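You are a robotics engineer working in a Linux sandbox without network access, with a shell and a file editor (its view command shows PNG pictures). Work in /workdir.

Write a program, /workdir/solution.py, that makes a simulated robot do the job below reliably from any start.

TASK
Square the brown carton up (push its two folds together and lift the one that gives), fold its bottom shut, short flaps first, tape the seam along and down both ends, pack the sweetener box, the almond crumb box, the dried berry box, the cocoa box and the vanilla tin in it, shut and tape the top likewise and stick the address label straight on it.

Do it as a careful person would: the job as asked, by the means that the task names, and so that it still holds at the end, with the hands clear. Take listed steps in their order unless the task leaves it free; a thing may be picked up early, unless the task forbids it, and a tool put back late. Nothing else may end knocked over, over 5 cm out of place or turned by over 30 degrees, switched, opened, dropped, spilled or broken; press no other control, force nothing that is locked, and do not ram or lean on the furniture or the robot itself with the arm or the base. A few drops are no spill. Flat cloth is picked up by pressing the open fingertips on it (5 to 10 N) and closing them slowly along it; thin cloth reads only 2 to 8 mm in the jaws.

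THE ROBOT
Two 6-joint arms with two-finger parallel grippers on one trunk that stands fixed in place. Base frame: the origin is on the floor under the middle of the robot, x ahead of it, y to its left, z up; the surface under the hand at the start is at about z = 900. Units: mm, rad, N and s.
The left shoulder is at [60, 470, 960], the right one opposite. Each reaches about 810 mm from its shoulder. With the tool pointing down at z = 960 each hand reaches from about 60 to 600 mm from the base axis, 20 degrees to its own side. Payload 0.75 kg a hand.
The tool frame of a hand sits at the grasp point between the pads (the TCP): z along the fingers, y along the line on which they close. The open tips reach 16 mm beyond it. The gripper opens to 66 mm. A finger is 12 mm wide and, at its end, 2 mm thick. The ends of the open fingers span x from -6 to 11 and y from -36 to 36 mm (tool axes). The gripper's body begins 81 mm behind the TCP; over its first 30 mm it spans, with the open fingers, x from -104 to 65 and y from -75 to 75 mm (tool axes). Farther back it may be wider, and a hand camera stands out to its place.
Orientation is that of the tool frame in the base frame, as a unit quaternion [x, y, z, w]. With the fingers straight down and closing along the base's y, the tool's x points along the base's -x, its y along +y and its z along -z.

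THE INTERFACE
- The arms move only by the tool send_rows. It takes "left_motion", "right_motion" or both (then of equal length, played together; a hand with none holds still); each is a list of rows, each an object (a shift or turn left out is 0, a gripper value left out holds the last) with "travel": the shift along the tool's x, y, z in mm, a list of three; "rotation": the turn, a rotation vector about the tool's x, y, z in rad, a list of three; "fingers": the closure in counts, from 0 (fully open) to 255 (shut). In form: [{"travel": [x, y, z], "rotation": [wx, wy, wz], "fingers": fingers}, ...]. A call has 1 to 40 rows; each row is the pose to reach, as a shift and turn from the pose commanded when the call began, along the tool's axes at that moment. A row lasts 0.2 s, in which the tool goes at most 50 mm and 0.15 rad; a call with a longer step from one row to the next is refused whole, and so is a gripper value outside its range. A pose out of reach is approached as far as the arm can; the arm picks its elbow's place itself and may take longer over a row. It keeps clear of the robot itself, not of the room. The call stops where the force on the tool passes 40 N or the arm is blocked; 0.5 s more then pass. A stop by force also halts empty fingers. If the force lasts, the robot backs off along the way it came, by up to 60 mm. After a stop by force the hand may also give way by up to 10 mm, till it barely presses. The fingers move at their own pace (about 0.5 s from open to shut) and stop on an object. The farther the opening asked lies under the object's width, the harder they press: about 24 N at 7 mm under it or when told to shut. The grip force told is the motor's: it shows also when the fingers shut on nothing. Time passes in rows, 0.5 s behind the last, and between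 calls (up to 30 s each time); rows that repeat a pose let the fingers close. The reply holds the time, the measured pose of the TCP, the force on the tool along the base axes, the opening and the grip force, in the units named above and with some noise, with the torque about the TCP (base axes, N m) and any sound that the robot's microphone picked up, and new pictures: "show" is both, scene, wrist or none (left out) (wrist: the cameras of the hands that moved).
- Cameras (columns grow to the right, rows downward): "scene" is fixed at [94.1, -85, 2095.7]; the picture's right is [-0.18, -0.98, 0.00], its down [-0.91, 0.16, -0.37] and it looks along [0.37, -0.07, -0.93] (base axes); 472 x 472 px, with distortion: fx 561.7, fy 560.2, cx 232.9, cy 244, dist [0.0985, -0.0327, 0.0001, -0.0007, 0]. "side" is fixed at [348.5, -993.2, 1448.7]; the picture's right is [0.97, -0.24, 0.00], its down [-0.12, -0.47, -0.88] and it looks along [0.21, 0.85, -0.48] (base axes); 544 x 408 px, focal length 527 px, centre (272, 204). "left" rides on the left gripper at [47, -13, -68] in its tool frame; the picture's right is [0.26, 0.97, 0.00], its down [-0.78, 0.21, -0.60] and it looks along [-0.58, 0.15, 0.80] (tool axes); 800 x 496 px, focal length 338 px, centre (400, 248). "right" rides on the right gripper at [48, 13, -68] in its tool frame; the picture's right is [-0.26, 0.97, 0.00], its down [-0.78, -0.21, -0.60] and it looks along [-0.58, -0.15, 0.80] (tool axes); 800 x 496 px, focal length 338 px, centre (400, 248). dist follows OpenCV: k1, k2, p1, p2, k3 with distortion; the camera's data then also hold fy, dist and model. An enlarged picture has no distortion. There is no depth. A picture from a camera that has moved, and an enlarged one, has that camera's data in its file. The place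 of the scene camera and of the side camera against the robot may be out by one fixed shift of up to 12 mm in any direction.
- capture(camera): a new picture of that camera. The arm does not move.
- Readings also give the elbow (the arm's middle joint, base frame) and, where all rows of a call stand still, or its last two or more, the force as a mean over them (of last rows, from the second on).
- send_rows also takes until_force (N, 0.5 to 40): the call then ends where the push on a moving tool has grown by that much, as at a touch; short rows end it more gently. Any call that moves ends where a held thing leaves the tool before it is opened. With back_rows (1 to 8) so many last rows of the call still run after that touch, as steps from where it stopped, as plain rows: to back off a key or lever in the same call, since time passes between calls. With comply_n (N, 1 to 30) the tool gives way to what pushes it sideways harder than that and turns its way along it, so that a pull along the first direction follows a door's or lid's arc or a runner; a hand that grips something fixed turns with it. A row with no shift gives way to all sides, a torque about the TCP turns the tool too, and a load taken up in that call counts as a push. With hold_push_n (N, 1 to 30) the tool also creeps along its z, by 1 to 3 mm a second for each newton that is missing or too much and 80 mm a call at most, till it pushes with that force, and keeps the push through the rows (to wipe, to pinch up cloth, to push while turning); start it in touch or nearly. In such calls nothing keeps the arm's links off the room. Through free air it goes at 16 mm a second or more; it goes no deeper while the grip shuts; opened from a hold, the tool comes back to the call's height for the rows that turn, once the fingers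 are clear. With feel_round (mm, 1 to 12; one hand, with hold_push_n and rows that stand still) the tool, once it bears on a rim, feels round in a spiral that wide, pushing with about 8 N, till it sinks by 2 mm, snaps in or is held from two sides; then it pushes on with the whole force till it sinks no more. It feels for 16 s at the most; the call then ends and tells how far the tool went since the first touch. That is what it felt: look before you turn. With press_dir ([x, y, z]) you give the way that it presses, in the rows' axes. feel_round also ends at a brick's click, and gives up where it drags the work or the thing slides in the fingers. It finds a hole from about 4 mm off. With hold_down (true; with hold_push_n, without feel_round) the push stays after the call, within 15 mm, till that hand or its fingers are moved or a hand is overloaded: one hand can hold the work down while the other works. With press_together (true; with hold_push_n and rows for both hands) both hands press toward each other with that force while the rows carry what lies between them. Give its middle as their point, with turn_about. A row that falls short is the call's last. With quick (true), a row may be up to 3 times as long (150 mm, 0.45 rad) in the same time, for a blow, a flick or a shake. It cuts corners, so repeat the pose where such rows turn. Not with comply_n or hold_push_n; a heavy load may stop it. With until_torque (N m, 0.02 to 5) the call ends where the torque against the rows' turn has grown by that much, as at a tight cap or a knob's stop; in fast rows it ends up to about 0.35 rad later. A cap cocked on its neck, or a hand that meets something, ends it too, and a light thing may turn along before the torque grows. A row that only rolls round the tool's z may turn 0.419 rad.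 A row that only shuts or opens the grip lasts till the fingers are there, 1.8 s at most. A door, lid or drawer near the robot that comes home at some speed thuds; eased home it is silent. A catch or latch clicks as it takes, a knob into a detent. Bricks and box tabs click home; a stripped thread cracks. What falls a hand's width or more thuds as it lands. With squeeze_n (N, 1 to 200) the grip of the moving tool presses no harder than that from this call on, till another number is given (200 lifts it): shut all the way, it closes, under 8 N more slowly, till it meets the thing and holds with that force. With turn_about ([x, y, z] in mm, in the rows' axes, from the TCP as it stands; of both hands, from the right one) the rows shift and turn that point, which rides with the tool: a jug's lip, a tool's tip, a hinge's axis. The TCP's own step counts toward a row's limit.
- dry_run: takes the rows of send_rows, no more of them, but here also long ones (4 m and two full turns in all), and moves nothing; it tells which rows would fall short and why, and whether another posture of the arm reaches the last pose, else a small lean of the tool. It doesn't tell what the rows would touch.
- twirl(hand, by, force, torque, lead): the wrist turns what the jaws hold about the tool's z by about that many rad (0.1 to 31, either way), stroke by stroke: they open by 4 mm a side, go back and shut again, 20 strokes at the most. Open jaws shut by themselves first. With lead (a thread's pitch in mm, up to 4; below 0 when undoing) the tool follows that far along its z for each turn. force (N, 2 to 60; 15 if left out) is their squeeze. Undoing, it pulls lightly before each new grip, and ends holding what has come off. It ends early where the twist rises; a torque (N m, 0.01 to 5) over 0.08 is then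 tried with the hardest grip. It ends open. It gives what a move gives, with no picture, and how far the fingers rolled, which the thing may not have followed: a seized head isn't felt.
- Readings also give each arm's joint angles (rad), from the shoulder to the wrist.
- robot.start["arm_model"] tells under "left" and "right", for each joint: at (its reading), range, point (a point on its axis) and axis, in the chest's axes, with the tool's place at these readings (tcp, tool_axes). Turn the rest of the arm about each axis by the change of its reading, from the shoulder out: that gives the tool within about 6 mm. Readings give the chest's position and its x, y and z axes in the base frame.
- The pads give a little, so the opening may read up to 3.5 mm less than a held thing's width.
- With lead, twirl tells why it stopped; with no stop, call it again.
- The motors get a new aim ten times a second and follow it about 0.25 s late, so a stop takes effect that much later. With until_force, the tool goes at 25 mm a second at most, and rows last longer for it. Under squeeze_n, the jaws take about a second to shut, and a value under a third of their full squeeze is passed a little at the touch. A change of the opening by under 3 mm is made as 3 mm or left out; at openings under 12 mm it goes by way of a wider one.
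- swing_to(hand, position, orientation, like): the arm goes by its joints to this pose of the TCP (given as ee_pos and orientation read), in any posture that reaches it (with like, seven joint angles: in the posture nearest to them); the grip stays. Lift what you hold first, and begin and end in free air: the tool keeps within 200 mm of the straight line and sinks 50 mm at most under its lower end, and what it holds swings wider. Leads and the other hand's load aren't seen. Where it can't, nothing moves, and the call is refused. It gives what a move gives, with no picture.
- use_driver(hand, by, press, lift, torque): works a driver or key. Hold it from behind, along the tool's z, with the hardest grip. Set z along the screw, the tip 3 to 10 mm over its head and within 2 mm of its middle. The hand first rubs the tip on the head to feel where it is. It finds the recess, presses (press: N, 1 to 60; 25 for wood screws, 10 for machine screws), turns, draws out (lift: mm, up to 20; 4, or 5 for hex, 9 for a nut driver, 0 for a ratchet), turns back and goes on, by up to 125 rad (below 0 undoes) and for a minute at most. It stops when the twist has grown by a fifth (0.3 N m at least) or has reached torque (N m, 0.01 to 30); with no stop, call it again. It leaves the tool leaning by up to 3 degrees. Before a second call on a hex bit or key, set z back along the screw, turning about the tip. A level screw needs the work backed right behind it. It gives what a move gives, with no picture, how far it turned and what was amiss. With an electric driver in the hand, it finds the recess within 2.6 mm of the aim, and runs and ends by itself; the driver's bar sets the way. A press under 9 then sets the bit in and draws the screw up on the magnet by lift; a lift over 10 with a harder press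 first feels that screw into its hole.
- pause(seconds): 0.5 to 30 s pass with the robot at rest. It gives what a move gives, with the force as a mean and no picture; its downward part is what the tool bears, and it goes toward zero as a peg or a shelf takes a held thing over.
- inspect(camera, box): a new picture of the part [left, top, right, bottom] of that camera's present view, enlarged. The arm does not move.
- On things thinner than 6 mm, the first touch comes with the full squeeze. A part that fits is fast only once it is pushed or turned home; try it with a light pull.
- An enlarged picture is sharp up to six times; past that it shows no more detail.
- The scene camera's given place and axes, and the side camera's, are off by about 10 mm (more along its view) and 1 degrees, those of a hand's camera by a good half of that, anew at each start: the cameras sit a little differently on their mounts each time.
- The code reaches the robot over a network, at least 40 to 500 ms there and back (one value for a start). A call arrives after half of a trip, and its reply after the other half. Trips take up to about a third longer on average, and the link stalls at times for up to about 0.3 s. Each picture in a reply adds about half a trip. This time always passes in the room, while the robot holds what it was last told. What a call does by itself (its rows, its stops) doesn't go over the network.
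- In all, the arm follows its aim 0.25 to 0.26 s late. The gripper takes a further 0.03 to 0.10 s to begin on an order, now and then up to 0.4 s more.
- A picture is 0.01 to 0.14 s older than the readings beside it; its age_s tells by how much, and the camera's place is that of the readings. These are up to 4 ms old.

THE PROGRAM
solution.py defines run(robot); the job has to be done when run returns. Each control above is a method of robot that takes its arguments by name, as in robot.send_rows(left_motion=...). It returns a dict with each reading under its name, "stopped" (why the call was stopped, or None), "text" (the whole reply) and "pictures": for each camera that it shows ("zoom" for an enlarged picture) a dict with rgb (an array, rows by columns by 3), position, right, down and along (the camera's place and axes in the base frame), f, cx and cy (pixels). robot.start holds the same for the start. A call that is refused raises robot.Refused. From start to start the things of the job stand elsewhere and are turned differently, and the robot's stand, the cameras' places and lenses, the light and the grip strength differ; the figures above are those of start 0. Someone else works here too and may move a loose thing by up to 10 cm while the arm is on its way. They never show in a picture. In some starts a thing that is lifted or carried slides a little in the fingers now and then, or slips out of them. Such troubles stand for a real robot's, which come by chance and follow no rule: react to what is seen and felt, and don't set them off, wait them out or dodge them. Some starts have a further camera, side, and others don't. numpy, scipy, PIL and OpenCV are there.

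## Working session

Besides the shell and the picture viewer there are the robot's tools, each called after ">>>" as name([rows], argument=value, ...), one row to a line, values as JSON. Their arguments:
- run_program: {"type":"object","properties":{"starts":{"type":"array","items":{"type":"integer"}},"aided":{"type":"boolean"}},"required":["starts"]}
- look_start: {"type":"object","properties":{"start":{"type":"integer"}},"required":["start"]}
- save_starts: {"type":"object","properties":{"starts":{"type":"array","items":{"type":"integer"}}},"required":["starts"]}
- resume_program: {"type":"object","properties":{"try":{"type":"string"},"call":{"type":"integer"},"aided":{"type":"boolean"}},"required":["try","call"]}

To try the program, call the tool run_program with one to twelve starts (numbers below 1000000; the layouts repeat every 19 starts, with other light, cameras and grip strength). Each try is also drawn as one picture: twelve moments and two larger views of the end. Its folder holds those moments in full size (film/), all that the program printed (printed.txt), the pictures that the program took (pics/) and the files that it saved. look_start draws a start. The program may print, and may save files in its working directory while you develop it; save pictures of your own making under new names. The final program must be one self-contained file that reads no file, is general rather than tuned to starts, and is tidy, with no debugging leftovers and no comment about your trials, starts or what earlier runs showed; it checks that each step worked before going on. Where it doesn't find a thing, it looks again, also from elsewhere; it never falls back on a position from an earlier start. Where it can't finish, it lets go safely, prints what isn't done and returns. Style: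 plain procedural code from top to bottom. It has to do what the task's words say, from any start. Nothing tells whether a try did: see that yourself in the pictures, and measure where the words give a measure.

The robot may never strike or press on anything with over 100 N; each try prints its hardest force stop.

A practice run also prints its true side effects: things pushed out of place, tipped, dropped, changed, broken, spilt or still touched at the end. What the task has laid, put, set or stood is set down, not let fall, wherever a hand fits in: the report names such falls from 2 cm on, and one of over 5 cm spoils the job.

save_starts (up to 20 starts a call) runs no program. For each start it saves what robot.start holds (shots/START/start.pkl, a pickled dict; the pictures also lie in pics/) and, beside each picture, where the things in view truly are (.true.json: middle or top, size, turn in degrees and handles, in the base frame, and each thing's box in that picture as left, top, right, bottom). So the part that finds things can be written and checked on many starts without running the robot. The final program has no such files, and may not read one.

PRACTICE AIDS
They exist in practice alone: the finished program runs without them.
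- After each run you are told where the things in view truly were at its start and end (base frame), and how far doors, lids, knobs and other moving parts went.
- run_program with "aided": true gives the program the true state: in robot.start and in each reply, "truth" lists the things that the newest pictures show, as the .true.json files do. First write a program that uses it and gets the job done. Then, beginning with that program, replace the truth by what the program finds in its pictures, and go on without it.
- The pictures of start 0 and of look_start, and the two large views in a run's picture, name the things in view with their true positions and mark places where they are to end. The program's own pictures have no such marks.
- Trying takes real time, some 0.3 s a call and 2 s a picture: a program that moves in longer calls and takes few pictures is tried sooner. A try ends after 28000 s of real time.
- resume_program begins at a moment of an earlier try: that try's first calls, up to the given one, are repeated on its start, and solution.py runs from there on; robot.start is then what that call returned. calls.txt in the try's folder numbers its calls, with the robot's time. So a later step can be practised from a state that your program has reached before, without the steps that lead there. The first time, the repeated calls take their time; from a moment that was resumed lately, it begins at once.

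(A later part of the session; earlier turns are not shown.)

```bash
cd /workdir; cat src/e_tape.py src/f_pack.py src/g_label.py
```

```text
# ---------------------------------------------------------------- taping

GRIP = aim(0, 45, 180)                             # the right hand's axes in the gun's frame
UPRIGHT = vec([0, 0, -1], [0, -1, 0], [-1, 0, 0])  # the upright gun's axes in the carton's frame
HOLDING_FORCE = 15.0


def at_handle(gun, rise=0):
    return at(gun, *HANDLE) + rise * UP, gun[1] @ GRIP


def graspable(gun):
    """The gun's frame, turned about the handle as far as the wrist's range demands."""
    for turn in (0, -4, 4, -8, 8, -12, 12):
        turned = at(gun, *HANDLE) - gun[1] @ rz(turn) @ HANDLE, gun[1] @ rz(turn)
        if all(reachable('right', *at_handle(turned, rise)) for rise in (0, 150)):
            return turned
    raise Failed('the tape gun is out of reach')


def take_gun():
    for _ in range(3):
        S['gun'] = gun = graspable(see_gun())
        swing(right=(*at_handle(gun, 150), OPEN))
        move(right=at_handle(gun, 55))
        settle('right')
        dev_wrist('right', 'gun')  #D
        move(speed=12, right=at_handle(gun))
        settle('right')
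        jaws('right', 0)
        rep('right', 'gun'); tell('gun')  #D
        if holds('right', 22.5):
            S['right'].update(lever=GRIP.T @ (ROLLER - HANDLE), centre=GRIP.T @ (ROLL / 2 - HANDLE), weight=GUN_WEIGHT)
            move(speed=20, right=at_handle(gun, 150))
            rep('right', 'lifted'); tell('gun')  #D
            if holds('right', 22.5):
                return
        S['right'].update(EMPTY)
        move(right=[(*goal('right')[:2], OPEN), at_handle(gun, 150)])
        park('right')
    raise Failed('the tape gun could not be taken')


def put_gun_back():
    swing(speed=35, right=at_handle(S['gun'], 210))
    move(right=at_handle(S['gun'], 40))
    move(speed=8, right=at_handle(S['gun'], 6))
    S['right'].update(EMPTY)
    move(speed=4, right=at_handle(S['gun'], 2))
    rep('right', 'gun down'); tell('gun')  #D
    jaws('right', OPEN)
    move(speed=20, right=at_handle(S['gun'], 150))
    tell('gun', 'left')  #D
    park('right')


def roller_at(along, height, lean, press=(0, 0), across=0):
    """The right hand with the gun's roller at a place in the carton's frame, pressing along and up.

    The gun gives in the fingers under its weight and under that force, so the hand turns on by as much.
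    """
    force = vec(0, *press)
    moment = np.cross(rx(lean) @ UPRIGHT @ (ROLLER - HANDLE), force + GUN_WEIGHT / 2 * UP)[0]
    for tilt in np.arange(0, 12, .5):
        axes = S['carton'][1] @ ry(-tilt)
        p = at(S['carton'], across - S['miss'], along, height) - axes @ rx(lean) @ UPRIGHT @ (ROLLER - HANDLE)
        R = axes @ rx(lean + moment * GUN_GIVE) @ UPRIGHT @ GRIP
        if stretch('right', p, R) < REACH - 3:
            break
    return p, R, 0, S['carton'][1] @ force


def roll(*steps, speed=7):
    """Takes the roller through some places, and gives how many lengths of tape were heard to come off."""
    before = S['heard'].count('rip')
    move(speed=speed, spin=5, keep_trim=True, right=[roller_at(*step) for step in steps])
    print('   roll', steps[-1], 'lag', lag('right') @ S['carton'][1], 'w', width('right')); dev_roller(); cart()  #D
    require(holds('right', 25), 'the tape gun slipped')
    return S['heard'].count('rip') - before


def stick_on(along, height, lean, direction):
    """Presses the roller on harder and harder until the tape sticks, and gives the force to roll on with."""
    for newtons in (3.5, 5, 6.5, 8, 10):
        press = vec(direction) * newtons
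        if roll((along, height, lean, press), speed=6):
            return vec(direction) * (newtons + 1)
    print('   no rip')  #D
    return press * 0.7


def hold_seam(end):
    """Presses both long flaps shut near the left end, with a finger of the left hand on each."""
    point, R = at(S['carton'], 0, 68, LID[end]), S['carton'][1] @ aim(-90, 35)
    swing(left=above('left', (point, R, 56), 100))
    move(speed=15, left=(point + 58 * UP, R))
    settle('left')
    move(speed=7, left=[(point + 36 * UP, R), (point + 3 * UP, R, 56, -11 * UP), (point + 3 * UP, R, 32, -HOLDING_FORCE * UP)])
    rep('left', 'seam'); cart()  #D


def hold_far_flap(end):
    """Moves the left hand out of the gun's way, to press on the far flap."""
    point, R = at(S['carton'], 50, 65, LID[end] + 3), S['carton'][1] @ aim(-134, 31, 84)
    move(speed=12, left=[(where('left')[0], *goal('left')[1:3]), (where('left')[0] + 25 * UP, goal('left')[1], 0)])
    move(speed=20, spin=8, left=[(at(S['carton'], 30, 95, LID[end] + 35), S['carton'][1] @ aim(-105, 35, 45)),
                                 (point + 20 * UP, R)])
    settle('left')
    move(speed=7, left=[(point, R), (point, R, 0, -HOLDING_FORCE * UP)])
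    rep('left', 'far flap'); cart()  #D


def brace(newtons):
    """Has the left hand, as it holds the carton down, push along it too."""
    move(keep_trim=True, left=(*goal('left')[:3], S['carton'][1] @ vec(0, newtons, -HOLDING_FORCE)))


def lay_tape(end):
    """Rolls the tape up the right end, along the seam and down the left end, and cuts it there."""
    lid, wall, top = LID[end], HALF_LENGTH + CARD / 2 + ROLLER_RADIUS, LID[end] + ROLLER_RADIUS
    S['miss'] = 0
    swing(speed=35, right=roller_at(-wall - 50, lid + 60, 40))
    move(speed=20, right=roller_at(-wall - 25, lid - 30, 58))
    rep('right', 'hover')  #D
    settle('right')
    S['miss'] = see_roller(vec(0, -wall - 25, lid - 30))[0]
    hold_seam(end)
    ckpt('hover' + end)  #D
    roll((-wall - 8, lid - 42, 58))
    brace(-3)
    S['heard'].clear()
    press = stick_on(-wall, lid - 42, 58, (1, 0))
    roll((-wall, lid - 22, 58, press))
    roll((-wall, lid - 4, 58, press))
    roll((-wall + 2, lid + 12, 55, press / 3), (-wall + 14, top + 12, 45))
    brace(0)
    roll((-wall + 20, top + 12, 6), speed=12)
    press = stick_on(-wall + 20, top, 6, (0, -1))
    snap('scene', at(S['carton'], 0, 0, lid), 220, end + '_a')  #D
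    for along in (-70, -40, -10, 15):
        roll((along, top, 0, press))
    require(S['heard'].count('rip') >= 3, 'the tape did not stick')
    hold_far_flap(end)
    for along, lean in ((45, -4), (75, -8), (wall - 20, -12)):
        roll((along, top, lean, press))
    ckpt('edge' + end)  #D
    roll((wall - 8, top, -20, press / 2), (wall + 2, top + 2, -35), (wall + 8, top - 6, -78), speed=10)
    roll((wall + 6, lid - 14, -78))
    brace(3)
    press = stick_on(wall, lid - 14, -78, (-1, 0))
    roll((wall, lid - 34, -78, press))
    roll((wall, lid - 54, -78, press))
    ckpt('cut' + end); snap('side', at(S['carton'], 0, 60, lid), 150, end + '_b')  #D
    for lean in (-48, -40, -33, -26, -20, -14):
        roll((wall, lid - 54, lean, (-3, 0)), speed=12)
        if 'snap' in S['heard']:
            break
    print('   heard', S['heard'])  #D
    move(speed=10, right=roller_at(wall + 25, lid - 54, lean))
    move(speed=20, right=[roller_at(wall + 25, lid + 45, -25, across=-25), roller_at(-60, lid + 70, 0)])
    lift_off('left', 60)
    cart('taped')  #D
    park('left')
    require('snap' in S['heard'], 'the tape was not cut')


def tape(end):
    take_gun()
    S['carton'] = see_carton(end, 90, 53)
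    lay_tape(end)
    put_gun_back()
    dev_show(end, 'taped')  #D

# ---------------------------------------------------------------- turning the carton over

def turn_over():
    """Clamps the carton by its ends, lifts it and rolls it over between the left fingertips and the right one."""
    S['carton'] = carton = see_carton('bottom', 90, 90)

    def clamp(height, tilt, roll, gap=0, force=0):
        centre, axis = at(carton, 0, 0, height), carton[1] @ rx(tilt)[:, 1]
        return {'left': (centre + (HALF_LENGTH + CARD / 2 + gap) * axis, carton[1] @ aim(-90, 33 - tilt / 2, roll), 56, -force * axis),
                'right': (centre - (HALF_LENGTH + CARD / 2 + gap) * axis, carton[1] @ aim(72, 33 - tilt * 1.25), 0, force * axis)}

    first = next((roll for roll in (180, 176, 172, 168, -176, -172, -168)
                  if all(reachable('left', *clamp(*a, roll)['left']) for a in ((100, 0), (195, 22)))), 180)
    last = first - 180 * np.sign(wrap(np.degrees(inverse('left', *clamp(100, 0, first)['left'][:2])[5]) * MIRROR['left']))
    print('   rolls', first, last)  #D
    swing(**clamp(210, 0, first, 45))
    move(speed=20, **clamp(100, 0, first, 20))
    settle('left', 'right')
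    move(speed=5, **together([clamp(100, 0, first), clamp(100, 0, first, 0, 12)]))
    rep('left', 'clamp'); rep('right'); cart()  #D
    move(speed=10, spin=3, **together([clamp(125, 0, first, 0, 12), clamp(195, 22, first, 0, 12)]))
    rep('left', 'lifted'); rep('right'); cart()  #D
    move(spin=6, **together(clamp(195, 22, roll, 0, 12) for roll in np.linspace(first, last, 5)))
    rep('left', 'rolled'); rep('right'); cart()  #D
    move(speed=8, spin=3, **together([clamp(100, 0, last, 0, 12), clamp(64, 0, last, 0, 12)]))
    rep('left', 'down'); rep('right'); cart()  #D
    move(speed=6, **together([clamp(68, 0, last), clamp(74, 0, last, 22)]))
    cart('free')  #D
    move(**clamp(210, 0, last, 45))
    park('left', 'right')


def splay_long_flaps():
    """Bends the top's long flaps outward to make room: the right hand pinches one, the left hooks the other."""
    S['carton'] = carton = see_carton('top', 0, 0)

    def bending(angle, gap, rise=0):
        far, near = (on_flap(HALF_WIDTH, LID['top'] + LONG_HINGE, -angle, *a) for a in ((56, -gap), (52 + rise,)))
        return {'left': (at(carton, far[0], 42, far[1] + rise), carton[1] @ aim(-100, 44), 0),
                'right': (at(carton, -near[0], 38, near[1]), carton[1] @ ry(-angle) @ aim(-90, 85))}

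    swing(left=bending(0, 24, 70)['left'], right=(*bending(0, 24, 70)['right'], 44))
    move(speed=15, **bending(0, 24, 35))
    settle('left', 'right')
    move(speed=12, **bending(0, 24))
    jaws('right', 0)
    require(holds('right', CARD), 'a long flap could not be pinched')
    move(speed=7, spin=4, **together(bending(angle, 9) for angle in np.linspace(0, SPLAY / 0.6, 7)))
    wait(6)
    rep('left', 'splay'); rep('right'); cart()  #D
    move(speed=10, spin=5, **bending(SPLAY, 14))
    jaws('right', 26)
    move(speed=15, left=bending(SPLAY - 10, 24, 70)['left'], right=back_off('right', 70))
    cart('splayed')  #D
    park('left', 'right')


# ---------------------------------------------------------------- packing

BITE, LEAN = 13, 13   # how far the fingertips reach under an item's top, and its lean as it goes in


def packing_grip(name):
    """A grip is the hand's turn against the item, its dip, its offset along the item and its lean sideways."""
    return 0, 76 if name.endswith('tin') else 63, 0, 0


def at_item(name, frame, grip, rise=0):
    turn, dip, offset, lean = grip
    return at(frame, offset, 0, ITEMS[name][0][2] - BITE) + rise * UP, frame[1] @ rx(lean) @ aim(turn, dip)


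def ways_round(name, frame):
    """The frames in which an item looks the same."""
    turns = range(-60, 121, 15) if name.endswith('tin') else (0, 180)
    return [(frame[0], frame[1] @ rz(turn)) for turn in turns]


def room_for(hand, name, frame, grip, things):
    """The hand's clearance on its way down to an item; negative where it doesn't reach."""
    if not all(reachable(hand, *at_item(name, frame, grip, rise)) for rise in (0, 45)):
        return -99
    return min(clearance(hand, *at_item(name, frame, grip, rise), OPEN, things) for rise in (0, 30))


def direct_way(name, frame, things):
    """The item's frame in which the right hand can take it for packing, if there is one."""
    rooms = [(room_for('right', name, way, packing_grip(name), things), way) for way in ways_round(name, frame)]
    room, way = max(rooms, key=lambda r: min(r[0], 12) - abs(wrap(heading(r[1][1][:, 0]) - 45)) / 100)
    return way if room > 5 else None


def free_spots(name, things):
    """Places where an item can stand, wholly on the board or wholly off it."""
    for x, y, turn in itertools.product(np.arange(S['edge'] + 60, 600, 20), range(-460, 260, 20), range(-60, 91, 15)):
        inside = BOARD[:2] / 2 - np.abs(local(S['board'], vec(x, y, 0))[:2])
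        extent = np.abs(S['board'][1].T @ rz(turn))[:2, :2] @ ITEMS[name][0][:2] / 2
        if (inside > extent).all() or (inside < -extent - 15).any():
            yield flat_frame(x, y, turn, TABLE + BOARD[2] * (inside > 0).all())


def plan_relay(name, frame, things):
    """A hand, its grip and a spot, to bring an item to where the right hand can take it for packing."""
    size, picks = ITEMS[name][0], []
    later = [(turn, *packing_grip(name)[1:]) for turn in (-12, 12)]
    grips = itertools.product((0, 8, -8, 16, -16), (63, 55, 48, 42), (0, -size[0] / 4), (0, 9, -9))
    for grip, hand, way in itertools.product(grips, SHOULDER, ways_round(name, frame)[::3 if size[0] == size[1] else 1]):
        room = room_for(hand, name, way, grip, things)
        if room > 3:
            picks.append((abs(grip[0]) / 2 - grip[1] / 6 - grip[2] / 7 + abs(grip[3]) / 3 - min(room, 14), hand, way, grip))
    spots = [spot for spot in sorted(free_spots(name, things), key=lambda spot: norm(spot[0] - frame[0]))
             if all(stretch('right', *at_item(name, spot, grip, 45)) < REACH - 8 for grip in later)]
    picks.sort(key=lambda pick: pick[0])
    for _, hand, way, grip in picks[:3] + picks[3::8]:
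        for spot in spots:
            corners = vec([(*at(spot, x * size[0] / 2, y * size[1] / 2, 28), 0) for x in (-1, 0, 1) for y in (-1, 1)])
            if (room_for(hand, name, spot, grip, things[1:]) > 12 and min(distance(corners, t) for t in things) > 13
                    and all(room_for('right', name, spot, other, things[1:]) > 12 for other in later)):
                return hand, way, grip, spot
    raise Failed(f'the {name} is out of reach')


def pick(hand, name, frame, grip):
    """Takes an item and lifts it; tells whether the hand holds it."""
    size = ITEMS[name][0]
    swing(**{hand: (*at_item(name, frame, grip, 150), OPEN)})
    move(**{hand: at_item(name, frame, grip, 40)})
    settle(hand)
    dev_wrist(hand, name)  #D
    move(speed=10, **{hand: at_item(name, frame, grip)})
    settle(hand)
    jaws(hand, 0)
    rep(hand, 'pick ' + name); tell(name)  #D
    if holds(hand, size[1]):
        S[hand]['weight'] = size.prod() / 150000
        move(speed=18, **{hand: at_item(name, frame, grip, 150)})
        tell(name, 'lifted')  #D
        if holds(hand, size[1]):
            return True
    S[hand].update(EMPTY)
    jaws(hand, OPEN)
    move(**{hand: at_item(name, frame, grip, 150)})
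    park(hand)
    return False


def relay(name, things):
    hand, way, grip, spot = plan_relay(name, S[name], things)
    print('   relay', name, hand, grip, spot[0], round(heading(spot[1][:, 0])))  #D
    if not pick(hand, name, way, grip):
        return
    swing(speed=35, **{hand: at_item(name, spot, grip, 150)})
    move(**{hand: at_item(name, spot, grip, 14)})
    settle(hand)
    lower_until_stopped(hand, 35)
    S[hand].update(EMPTY)
    move(speed=5, **{hand: (where(hand)[0], goal(hand)[1])})
    jaws(hand, OPEN)
    S[name] = spot
    move(**{hand: at_item(name, spot, grip, 150)})
    tell(name, 'relayed')  #D
    park(hand)


def put_in(name):
    """Lowers the item in the right hand to its place in the carton, leaning so that the fingers clear the wall."""
    size, (across, along) = ITEMS[name]

    def pose(share, rise):
        axes = S['carton'][1] @ ry(-np.sign(across) * LEAN * share) @ rz(-90 if along < 0 else 90)
        foot = at(S['carton'], across * share, along * (1 + share) / 2, FLOOR + size[1] / 2 * sin(LEAN))
        return at_item(name, (foot, axes), packing_grip(name), rise)

    swing(speed=35, right=pose(0, 190))
    move(speed=18, right=[pose(0.2, 110), pose(0.7, 62), pose(1, 46)])
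    settle('right')
    rep('right', 'over'); tell(name); cart()  #D
    move(speed=8, keep_trim=True, right=pose(1, 6))
    height = lower_until_stopped('right', 30, 4) - pose(1, 0)[0][2]
    rep('right', 'in %.1f' % height); tell(name); cart()  #D
    held = holds('right', size[1])
    S['right'].update(EMPTY)
    move(speed=5, right=(where('right')[0] + UP, goal('right')[1]))
    jaws('right', size[1] + 8)
    move(speed=10, right=[pose(1, 25), pose(0.7, 62)])
    move(right=pose(0, 190))
    tell(name, 'packed'); cart()  #D
    park('right')
    return held


def pack(name):
    for _ in range(5):
        S['carton'] = see_carton('top', 0, -SPLAY)
        S[name] = see_item(name)
        things = surroundings(name) + carton_blocks('top', 0, -SPLAY)
        way = direct_way(name, S[name], things)
        if way is None:
            relay(name, things)
        elif pick('right', name, way, packing_grip(name)) and put_in(name):
            del S[name]
            return
    raise Failed(f'the {name} could not be packed')

# ---------------------------------------------------------------- the label

def peel_label():
    """Pinches the label's free end with the left hand and draws it off its feeder."""
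    for _ in range(3):
        S['label'] = label = see_label()
        point, R = at(label, 15 - LABEL[0] / 2, 0, 0), label[1] @ aim(0, 25, 90)
        back = -label[1][:, 0]
        swing(left=(point + 60 * back + 110 * UP, R, 30))
        move(speed=20, left=(point + 32 * back + 14 * UP, R))
        settle('left')
        move(speed=6, left=(point, R))
        settle('left')
        jaws('left', 0)
        move(speed=7, left=(point + 50 * back + 5 * UP, R))
        move(speed=12, left=(point + 100 * back + 65 * UP, R))
        rep('left', 'peeled'); tell('address')  #D
        if label_is_off():
            return
        jaws('left', 30)
        park('left')
    raise Failed('the label could not be peeled off')


def stick_label():
    """Lays the label along the lid, pins it with the right hand while the left lets go, and smooths it."""
    S['carton'] = carton = see_carton('top', 90, 90)
    peel_label()
    lid, held = LID['top'], 52

    def laying(along, height, dip, opening=0):
        return at(carton, 0, along, lid + height), carton[1] @ aim(-90, dip, 90), opening

    def on_label(across, along, height, force=0):
        return at(carton, across, along, lid + height), carton[1] @ aim(40, 62), 0, -force * UP

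    move(left=shifted('left', 60 * UP))
    swing(speed=30, left=laying(held + 20, 130, 15))
    move(speed=15, left=laying(held, 85, 15))
    settle('left')
    tell('address', 'over'); ckpt('label')  #D
    move(speed=7, left=[laying(held - 13, 50, 15), laying(held - 5, 25, 22), laying(held, 4, 24)])
    rep('left', 'laid'); tell('address')  #D
    swing(right=on_label(0, 0, 90))
    move(speed=15, right=on_label(0, 0, 14))
    move(speed=6, right=[on_label(0, 0, 2), on_label(0, 0, 2, 7)])
    move(left=laying(held, 9, 24, 11))
    move(speed=4, left=laying(held + 35, 9, 24, 11))
    tell('address', 'out')  #D
    move(speed=15, left=laying(held + 80, 70, 24, 11))
    park('left')
    for across, along in ((0, 52), (24, 52), (24, -36), (-24, -36), (-24, 52)):
        move(speed=14, right=[(where('right')[0] + 8 * UP, goal('right')[1]), on_label(across, along, 10)])
        move(speed=6, right=[on_label(across, along, 2), on_label(across, along, 2, 6)])
    move(speed=15, right=[(where('right')[0] + up * UP, goal('right')[1]) for up in (0, 90)])
    tell('address', 'stuck'); cart()  #D
    park('right')
```

```bash
cd /workdir; cat dev/truth.py dev/devlib.py dev/r1.py dev/u.py dev/mk.py dev/dry.py; ls runs | tail -20
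```

```text
# ---- perception by the true state (development)
def T(name): return S['truth'].get(name) or S['truth'].get('brown carton '+name)
def dev_keep(tag,P=None,rad=200,cam='scene',**more):
    "saves a picture with the truth and the readings, for offline work on the vision"
    if S.get('dry'): return
    if P is None: p=note(S['robot'].capture(camera=cam))['pictures'][cam]
    else:
        c=S['dcams'][cam]; d=P-vec(c['position']); z=d@vec(c['along']); h,w=c['shape']
        u=vec(c['cx']+c['f']*(d@vec(c['right']))/z,c['cy']+c['f']*(d@vec(c['down']))/z); s=min(h/2,rad*c['f']/z)
        u=np.clip(u,[s,s],[w-s,h-s])
        p=note(S['robot'].inspect(camera=cam,box=[int(max(0,u[0]-s)),int(max(0,u[1]-s)),int(min(w,u[0]+s)),int(min(h,u[1]+s))]))['pictures']['zoom']
    p=dict(p); p['rgb']=cv2.imencode('.png',p['rgb'])[1]
    pickle.dump(dict(pic=p,now=S['now'],truth=S['truth'],hands={h:where(h) for h in SHOULDER},goals={h:goal(h) for h in SHOULDER},
        state={k:v for k,v in S.items() if k in ITEMS or k in('carton','board','label','gun','bench','packing')},**more),open(f"v_{S['calls']:03d}_{tag}.pkl",'wb'))
def dev_calibration():
    t=T('brown carton'); f=flat_frame(*t['centre'][:2],t['yaw']+90); cam=vec(S['dcams']['scene']['position']) if 'dcams' in S else vec(300,0,2100)
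    spots=[at(f,20,5,8),at(f,20,-150,8),at(S['board'],10,-50,14)]
    dev_keep('all'); dev_keep('board',at(S['board'],0,0,40),230); dev_keep('gun',S['gun'][0],200); dev_keep('label',S['label'][0],130)
    for k,g in enumerate(spots): dev_keep('bg%d'%k,g,110,spot=k)
    for h,R,todo in(('right',aim(0,15,-90),((1,230),(1,75),(0,75),(0,230),(2,170))),('left',aim(-75,20,-90),((2,260),(2,170),(0,140)))):
        for k,z in todo:
            g=spots[k]; p=g+(cam-g)*z/(cam-g)[2]
            if not reachable(h,p,R): print('   no calibration pose',h,k,z); continue
            swing(**{h:(p,R,0)}); dev_keep('tip',g,110,spot=k,hand=h)
        park(h)
def dev_fresh():
    if not S.get('dry'): wait(0.5)
def dev_noise(f,mm=2.0,deg=1.0):
    g=np.random.default_rng(S['calls']); return f[0]+vec(*g.normal(0,mm,2),0),rz(g.normal(0,deg))@f[1]
def dev_item(name):
    t=T(name); return flat_frame(*t['centre'][:2],wrap(t['yaw']+90,180),t['centre'][2]-ITEMS[name][0][2]/2)
def survey():
    park('left','right')
    if not T('red tape gun') and not S.get('dry'):
        swing(right=(vec(380,-600,1100),aim(0,70))); note(S['robot'].capture(camera='right')); park('right')
    for n in ITEMS: S[n]=dev_item(n)
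    s=S['sweetener box']; S['board']=(at(s,-90,45,-14),s[1])
    S['edge']=330 if s[0][0]>590 else 280; S['label']=see_label(0); S['gun']=see_gun(0); dev_calibration()
def see_label(keep=1):
    if keep: dev_keep('label',S['label'][0],130)
    t=T('address label'); return flat_frame(*t['centre'][:2],t['yaw']+90,TABLE+LABEL_HEIGHT)
def see_gun(keep=1):
    if keep: dev_keep('gun',S['gun'][0],200)
    t=T('red tape gun'); return flat_frame(*t['centre'][:2],t['yaw'],TABLE+GUN_HEIGHT)
def see_item(name):
    if S.get('dry'): return S[name]
    dev_keep('item',S[name][0],140,name=name)
    return dev_noise(dev_item(name))
def see_flat(expected=None):
    if S.get('dry') and expected: return expected
    t=T('brown carton'); f=flat_frame(*t['centre'][:2],t['yaw']+90)
    dev_keep('flat',at(f,0,-72,0),270)
    return dev_noise((at(f,0,105,0),f[1]))
def see_carton(end,*angles):
    if S.get('dry'): return S['carton']
    dev_keep('carton',at(S['carton'],0,0,100),210,end=end,angles=angles)
    f,b,l=[vec(T(n)['centre'])*[1,1,0] for n in('brown carton','back wall','left wall')]
    o=(f+b)/2; a=wrap(heading(l-o)-90,180); a2=wrap(heading(b-f),180)
    print('    carton',o[:2],'psi %.1f shear %.1f'%(a,wrap(a2-a,180)))
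    return dev_noise(flat_frame(*o[:2],a))
def dev_roller_true():
    t=T('red tape gun'); c,h=vec(t['centre']),vec(t['handles'][0])
    G=where('right')[1]@GRIP.T; want=unit(c-h); have=unit(G@vec(94,17,0))
    G=rot(np.cross(have,want))@G
    return local(S['carton'],c+G@ROLLER)
def dev_roller():
    if not S.get('dry') and 'red tape gun' in S['now']:
        p,R=where('right'); t=T('red tape gun'); print('       true roller',dev_roller_true(),'read',local(S['carton'],p+R@S['right']['lever']),'yaw',t['yaw'],'tilt',t['tilt'])
def see_roller(expected):
    if S.get('dry'): return expected
    dev_keep('roller',at(S['carton'],*expected)+60*UP,190,expected=expected); dev_keep('rollerwrist',cam='right'); dev_roller(); return dev_roller_true()
def label_is_off():
    return S.get('dry') or norm(vec(T('address label')['centre'])-S['label'][0])>30
def dev_show(end,tag):
    if S.get('dry'): return
    c=see_carton(end); snap('scene',at(c,0,0,LID[end]),170,end+'_'+tag+'_scene'); snap('side',at(c,0,0,LID[end]-30),150,end+'_'+tag+'_side')
    swing(left=(at(c,0,190,LID[end]+40),c[1]@aim(-90,30),OPEN)); snap('left',None,0,end+'_'+tag+'_left'); park('left')
def dev_wrist(hand,tag):
    dev_keep('wrist',cam=hand,hand=hand,name=tag)
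# ---- development aids
import pickle
from PIL import Image
np.set_printoptions(precision=1, suppress=True, linewidth=200)
def dev_note(r):
    S['now']={t['name']:t for t in r.get('truth',[])} if 'truth' in r else S.get('now',{})
    S.setdefault('truth',{}).update(S['now'])
    if r.get('stopped'): print('  STOP',S['calls'],r['stopped'])
    if r.get('heard'): print('  HEARD',S['calls'],r['heard'])
    if 'short' in r.get('text','').split('truth')[0]: print('  SHORT',S['calls'],[l for l in r['text'].split('\n') if 'short' in l][:2])
def dev_reach(h,p,R,q,q0):
    global Q_LOW,Q_HIGH
    a,b=Q_LOW,Q_HIGH; Q_LOW,Q_HIGH=a-9,b+9; print('  REACH',h,p,R[:,2]*100,round(stretch(h,p,R)),'from',q0,'to',inverse(h,p,within_reach(h,p,R))); Q_LOW,Q_HIGH=a,b
def dev_path(paths): pass
def ckpt(name):
    st={k:v for k,v in S.items() if k not in('robot','read')}
    pickle.dump(st,open(f'ck_{name}.pkl','wb')); print('CKPT',name,S['calls'],'t',S['read'].get('t'))
def rep(h,tag=''):
    e=np.degrees(rotvec(where(h)[1]@goal(h)[1].T))
    print(S['calls'],tag,h[0],where(h)[0].round(),'lag',lag(h),'rot %.1f'%norm(e),'F',vec(S['read'][h+'_wrist_force']).astype(int),'w',width(h))
def cart(tag=''):
    o=['']
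    for n,t in S.get('now',{}).items():
        if n=='brown carton': o[0]=f"C{vec(t['centre']).astype(int)} y{t['yaw']:.0f} t{t['tilt']}"
        elif n.startswith('brown carton') and 'now' in t and abs(t['now'])>=1.5:
            w=n.split(); o.append(w[2][0].upper()+w[3][0]+f"={t['now']:.0f}")
    print('   ',S['calls'],tag,' '.join(o[:1]+sorted(o[1:])))
def tell(word,tag=''):
    for n,t in S.get('now',{}).items():
        if word in n: print('   ',tag,n,t['centre'],t.get('yaw'),t.get('tilt'),t.get('handles',''))
def snap(cam,P=None,rad=200,name='s'):
    if S.get('dry') or cam not in S['dcams'] and P is not None: return
    if P is None: p=note(S['robot'].capture(camera=cam))['pictures'][cam]
    else:
        c=S['dcams'][cam]; d=P-vec(c['position']); z=d@vec(c['along']); h,w=c['shape']
        u=vec(c['cx']+c['f']*(d@vec(c['right']))/z,c['cy']+c['f']*(d@vec(c['down']))/z); s=min(h/2,rad*c['f']/z); sx=s*w/h
        u=np.clip(u,[sx,s],[w-sx,h-s])
        p=note(S['robot'].inspect(camera=cam,box=[int(max(0,u[0]-sx)),int(max(0,u[1]-s)),int(min(w,u[0]+sx)),int(min(h,u[1]+s))]))['pictures']['zoom']
    Image.fromarray(p['rgb']).save(name+'.png')
def dev_begin(robot):
    S.update(robot=robot,read=dict(robot.start),heard=[],calls=0)
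    if STATES: S.update(min(STATES,key=lambda st: norm(forward('right',st['right']['q'])[0]-where('right')[0])+norm(forward('left',st['left']['q'])[0]-where('left')[0])+sum(norm(vec(t['centre'])-vec(st['truth'][t['name']]['centre'])) for t in robot.start.get('truth',[]) if t['name'] in st['truth'] and 'centre' in t)))
    else:
        S['dcams']={k:{**{a:b for a,b in c.items() if a!='rgb'},'shape':c['rgb'].shape[:2]} for k,c in robot.start['pictures'].items() if k in('scene','side')}
        for h in SHOULDER: restart_arm(h)
    for h in SHOULDER: S[h]={**EMPTY,**S[h]}; S[h]['goal']=in_full(S[h]['goal'],S[h]['goal'])
    dev_note(robot.start)
import builtins
def dev_quiet():
    "prints go to log.txt; only CKPT/FAILED/STOP lines to stdout"
    if S.get('dry'): return
    f=open('log.txt','w')
    def p(*a,**k):
        builtins.print(*a,file=f,flush=True)
        if str(a[0]).strip().startswith(('FAILED','STOP','!')): builtins.print(*a)
    globals()['print']=p
def run(robot):
    dev_begin(robot); dev_quiet()
    steps=[('survey',lambda:(survey(),plan_places())),('pinch',lambda:S.update(flat=pinch_upper_layer())),('open',lambda:push_folds_together(S['flat'])),
      ('crease',crease_corners),('stand',stand_bottom_up),('long',fold_bottom),('taped',lambda:tape('bottom')),
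      ('flipped',turn_over),('splayed',lambda:(bring_to(S['bench'],0,25),splay_long_flaps(),bring_to(S['packing'],-SPLAY)))]+[(n.split()[0],lambda n=n:pack(n)) for n in ITEMS]+[
      ('top',lambda:(bring_to(S['bench'],-SPLAY),fold_top())),('taped2',lambda:tape('top')),('labelled',stick_label)]
    try:
        for k,(name,f) in enumerate(steps):
            if k<S.get('step',0): continue
            f(); S['step']=k+1; ckpt(name)
            if name==globals().get('UNTIL'): return
        dev_show('top','end')
    except Failed as e:
        if S.get('dry'): raise
        print('FAILED',name,e)
UNTIL=None
#!/usr/bin/env python3
"mk.py [run:ckpt ...] runner.py -> solution.py (src/a_base, vision given by $V, steps, devlib, runner)"
import sys,os,pickle,base64,zlib,glob
a=sys.argv[1:]; sts=[]
while ':' in a[0]:
    run,ck=a.pop(0).split(':'); d=sorted(glob.glob(f'/workdir/runs/{run}')+glob.glob(f'/workdir/runs/{run}_*'))[0]
    st=pickle.load(open(f'{d}/ck_{ck}.pkl','rb')); print(d.split('/')[-1],'call',st['calls']); sts.append(st)
pre='import pickle,base64,zlib\nSTATES=pickle.loads(zlib.decompress(base64.b64decode(%r)))\n'%base64.b64encode(zlib.compress(pickle.dumps(sts))).decode()
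fs=['src/a_base.py','src/b_world.py']+os.environ.get('V','dev/truth.py').split()+sorted(f[9:] for f in glob.glob('/workdir/src/[d-y]_*.py'))+['dev/devlib.py']+['dev/'+f for f in a]
open('/workdir/solution.py','w').write(pre+''.join(open('/workdir/'+f).read()+'\n' for f in fs))
"dry.py [starts]: runs ../solution.py against a kinematic stand-in; reports reach and clearance"
import sys,os,io,json,glob,pickle,contextlib,traceback,numpy as np
from scipy.spatial.transform import Rotation as Rot
src=open('/workdir/solution.py').read(); code=compile(src,'solution.py','exec'); L=src.split('\n')
os.makedirs('/tmp/dry',exist_ok=True); os.chdir('/tmp/dry')
ALL=os.environ.get('ALL'); OLD=('pinch_upper_layer','push_folds_together','touch_down')
V='-v' in sys.argv; starts=[int(a) for a in sys.argv[1:] if a!='-v'] or [0,1,2,3,4,5,6,7,8,9,10,11,12,14,15]
def segd(a,b,c,d):
    P=a+(b-a)*np.linspace(0,1,12)[:,None]; Q=c+(d-c)*np.linspace(0,1,12)[:,None]
    return np.linalg.norm(P[:,None]-Q[None],axis=2).min()
for s in starts:
    G={}; exec(code,G); S=G['S']
    st=pickle.load(open(f'/workdir/shots/{s}/start.pkl','rb')); tr={}
    for f in glob.glob(f'/workdir/shots/{s}/pics/*.true.json'):
        t=json.load(open(f))
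        for x in (t if isinstance(t,list) else t['things']): tr[x['name']]=x
    c=tr['sweetener box']['centre']
    tr.setdefault('red tape gun',{'name':'red tape gun','centre':[c[0]-92,c[1]-646,929],'yaw':0})
    st['truth']=list(tr.values()); clock=[0]
    class R:
        start=st
        class Refused(Exception): pass
        def rd(s):
            r={'text':'','stopped':None,'truth':[],'t':clock[0]}
            for h in('left','right'):
                p,Rm,w=S[h]['goal'][:3]; r[h+'_ee_pos']=p-Rm[:,2]*16; r[h+'_orientation']=Rot.from_matrix(Rm).as_quat(); r[h+'_joint angles']=np.insert(S[h]['q'],2,0); r[h+'_grip_width']=w
            return r
        def send_rows(s,**k): clock[0]+=.9+.2*len(next(iter(k.values()))); return s.rd()
        def pause(s,seconds): clock[0]+=seconds; return s.rd()
    worst={}
    def stepname():
        names=[f.name for f in traceback.extract_stack() if f.filename=='solution.py' and f.name not in('play','move','swing','jaws','settle','park','run','<lambda>')]
        return names[-1] if names else 'run'
    def pts(h,p,Rm,w):
        P=G['hand_points'](h,w); P[:,:3]=p+P[:,:3]@Rm.T; q=G['inverse'](h,p,Rm)
        if q is not None:
            _,_,e,wr=G['forward'](h,q); P=np.vstack([P,[[*(wr+(e-wr)*t),38] for t in np.linspace(.1,1,8)]])
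        return P
    def dev_path(paths):
        if 'gun' not in S: return
        nm=stepname(); n=len(next(iter(paths.values())))
        def put(k,d):
            if d<worst.get((nm,k),999): worst[nm,k]=d
        for i in sorted({*range(0,n,2),n-1}):
            P={}
            for h in('left','right'):
                p,Rm,w=G['in_full'](paths[h][i],S[h]['goal'])[:3] if h in paths else S[h]['goal'][:3]; R2=G['within_reach'](h,p,Rm); P[h]=pts(h,p,R2,w)
                if h in paths: put(h[0]+'lean',-np.degrees(np.linalg.norm(G['rotvec'](Rm.T@R2)))*10+30)
            put('arms',(np.linalg.norm(P['left'][:,None,:3]-P['right'][None,:,:3],axis=2)-P['left'][:,None,3]-P['right'][None,:,3]).min())
            fr=[f for f,_ in traceback.walk_stack(None) if f.f_code.co_name in('pick','relay','put_in')]; but=fr[0].f_locals['name'] if fr else None
            obs=dict(zip(['table','back','board','feeder','label','gun']+[n[:5] for n in G['ITEMS'] if n in S and n!=but],G['surroundings'](but)))
            if nm in('take_gun','put_gun_back','lay_tape','roll'): del obs['gun']
            if nm in('lay_tape','roll') and 'right' in paths:
                p,Rm=paths['right'][i][:2]; Gm=Rm@G['GRIP'].T; o=p-Gm@G['HANDLE']
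                gp=np.array([[*(o+Gm@G['vec'](37+54*np.cos(a),9+54*np.sin(a),z)),0] for a in np.arange(0,6.3,.4) for z in(-29,29)]+[[*(o+Gm@G['vec'](x,-18.6,0)),18] for x in(-140,-100,-60)]+[[*(o+Gm@G['vec'](141.5,-50.4,z)),12] for z in(-20,20)])
                for k,ob in obs.items(): put('G'+k,G['distance'](gp,ob))
                put('Gleft',(np.linalg.norm(P['left'][:,None,:3]-gp[None,:,:3],axis=2)-P['left'][:,None,3]-gp[None,:,3]).min())
            if 'label' in nm: del obs['label']
            for h in paths:
                for k,o in obs.items(): put(h[0]+k,G['distance'](P[h][np.r_[12:72,84:len(P[h])]],o))
    G['dev_path']=dev_path
    G['holds']=lambda *a: True
    for f in('rep','cart','tell','snap','ckpt'): G[f]=lambda *a,**k: None
    G['require']=lambda *a: None
    def low(hand,most,step=7):
        G['move'](**{hand:G['shifted'](hand,-G['UP']*most*.4)}); return G['goal'](hand)[0][2]
    G['lower_until_stopped']=low
    if 'dry_patch' in G: G['dry_patch'](G)
    S['dry']=True; out=io.StringIO(); msg='ok'
    try:
        with contextlib.redirect_stdout(out): G['run'](R())
    except Exception as e:
        tb=[f for f in traceback.extract_tb(e.__traceback__) if f.filename=='solution.py' and f.name not in('play','move','commands','<dictcomp>','run')]
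        msg='FAIL '+repr(e)[:150]+''.join('\n     '+f.name+': '+L[f.lineno-1].strip()[:110] for f in tb[-2:])+''.join('\n   '+l for l in out.getvalue().split('\n') if 'REACH' in l)
    if V: print(out.getvalue())
    print(s,f"{S['calls']} calls {clock[0]:.0f}s",msg,' '.join(f'{a[:14]}/{b}={d:.0f}' if 'lean' not in b else f'{a[:14]}/{b}={(30-d)/10:.0f}' for (a,b),d in worst.items() if (ALL or a not in OLD) and d<(4 if 'table' in b else 10) and 'lean' not in b or (ALL or a not in OLD) and 'lean' in b and d<-40))
058_start15
058_start7
059_start15
060_start15
061_start0
062_start0
062_start1
062_start10
062_start15
062_start6
062_start7
063_start0
063_start1
063_start10
063_start6
064_start0
064_start1
064_start10
064_start15
064_start6
```

```bash
cd /workdir; cat dev/u.py; python3 dev/mk.py r1.py u.py; python3 dev/dry.py 7 15
```

```text
UNTIL=None
7 453 calls 1245s ok take_gun/rtable=4 roll/Gleft=5 splay_long_fla/llean=17 pick/llean=10 pick/lalmon=8 relay/llean=14 pick/rlean=9 peel_label/lfeeder=7
15 441 calls 1211s ok take_gun/rtable=4 roll/Gleft=5 splay_long_fla/llean=17 pick/llean=10 pick/lalmon=8 relay/llean=14 pick/rlean=9 peel_label/lfeeder=7
```

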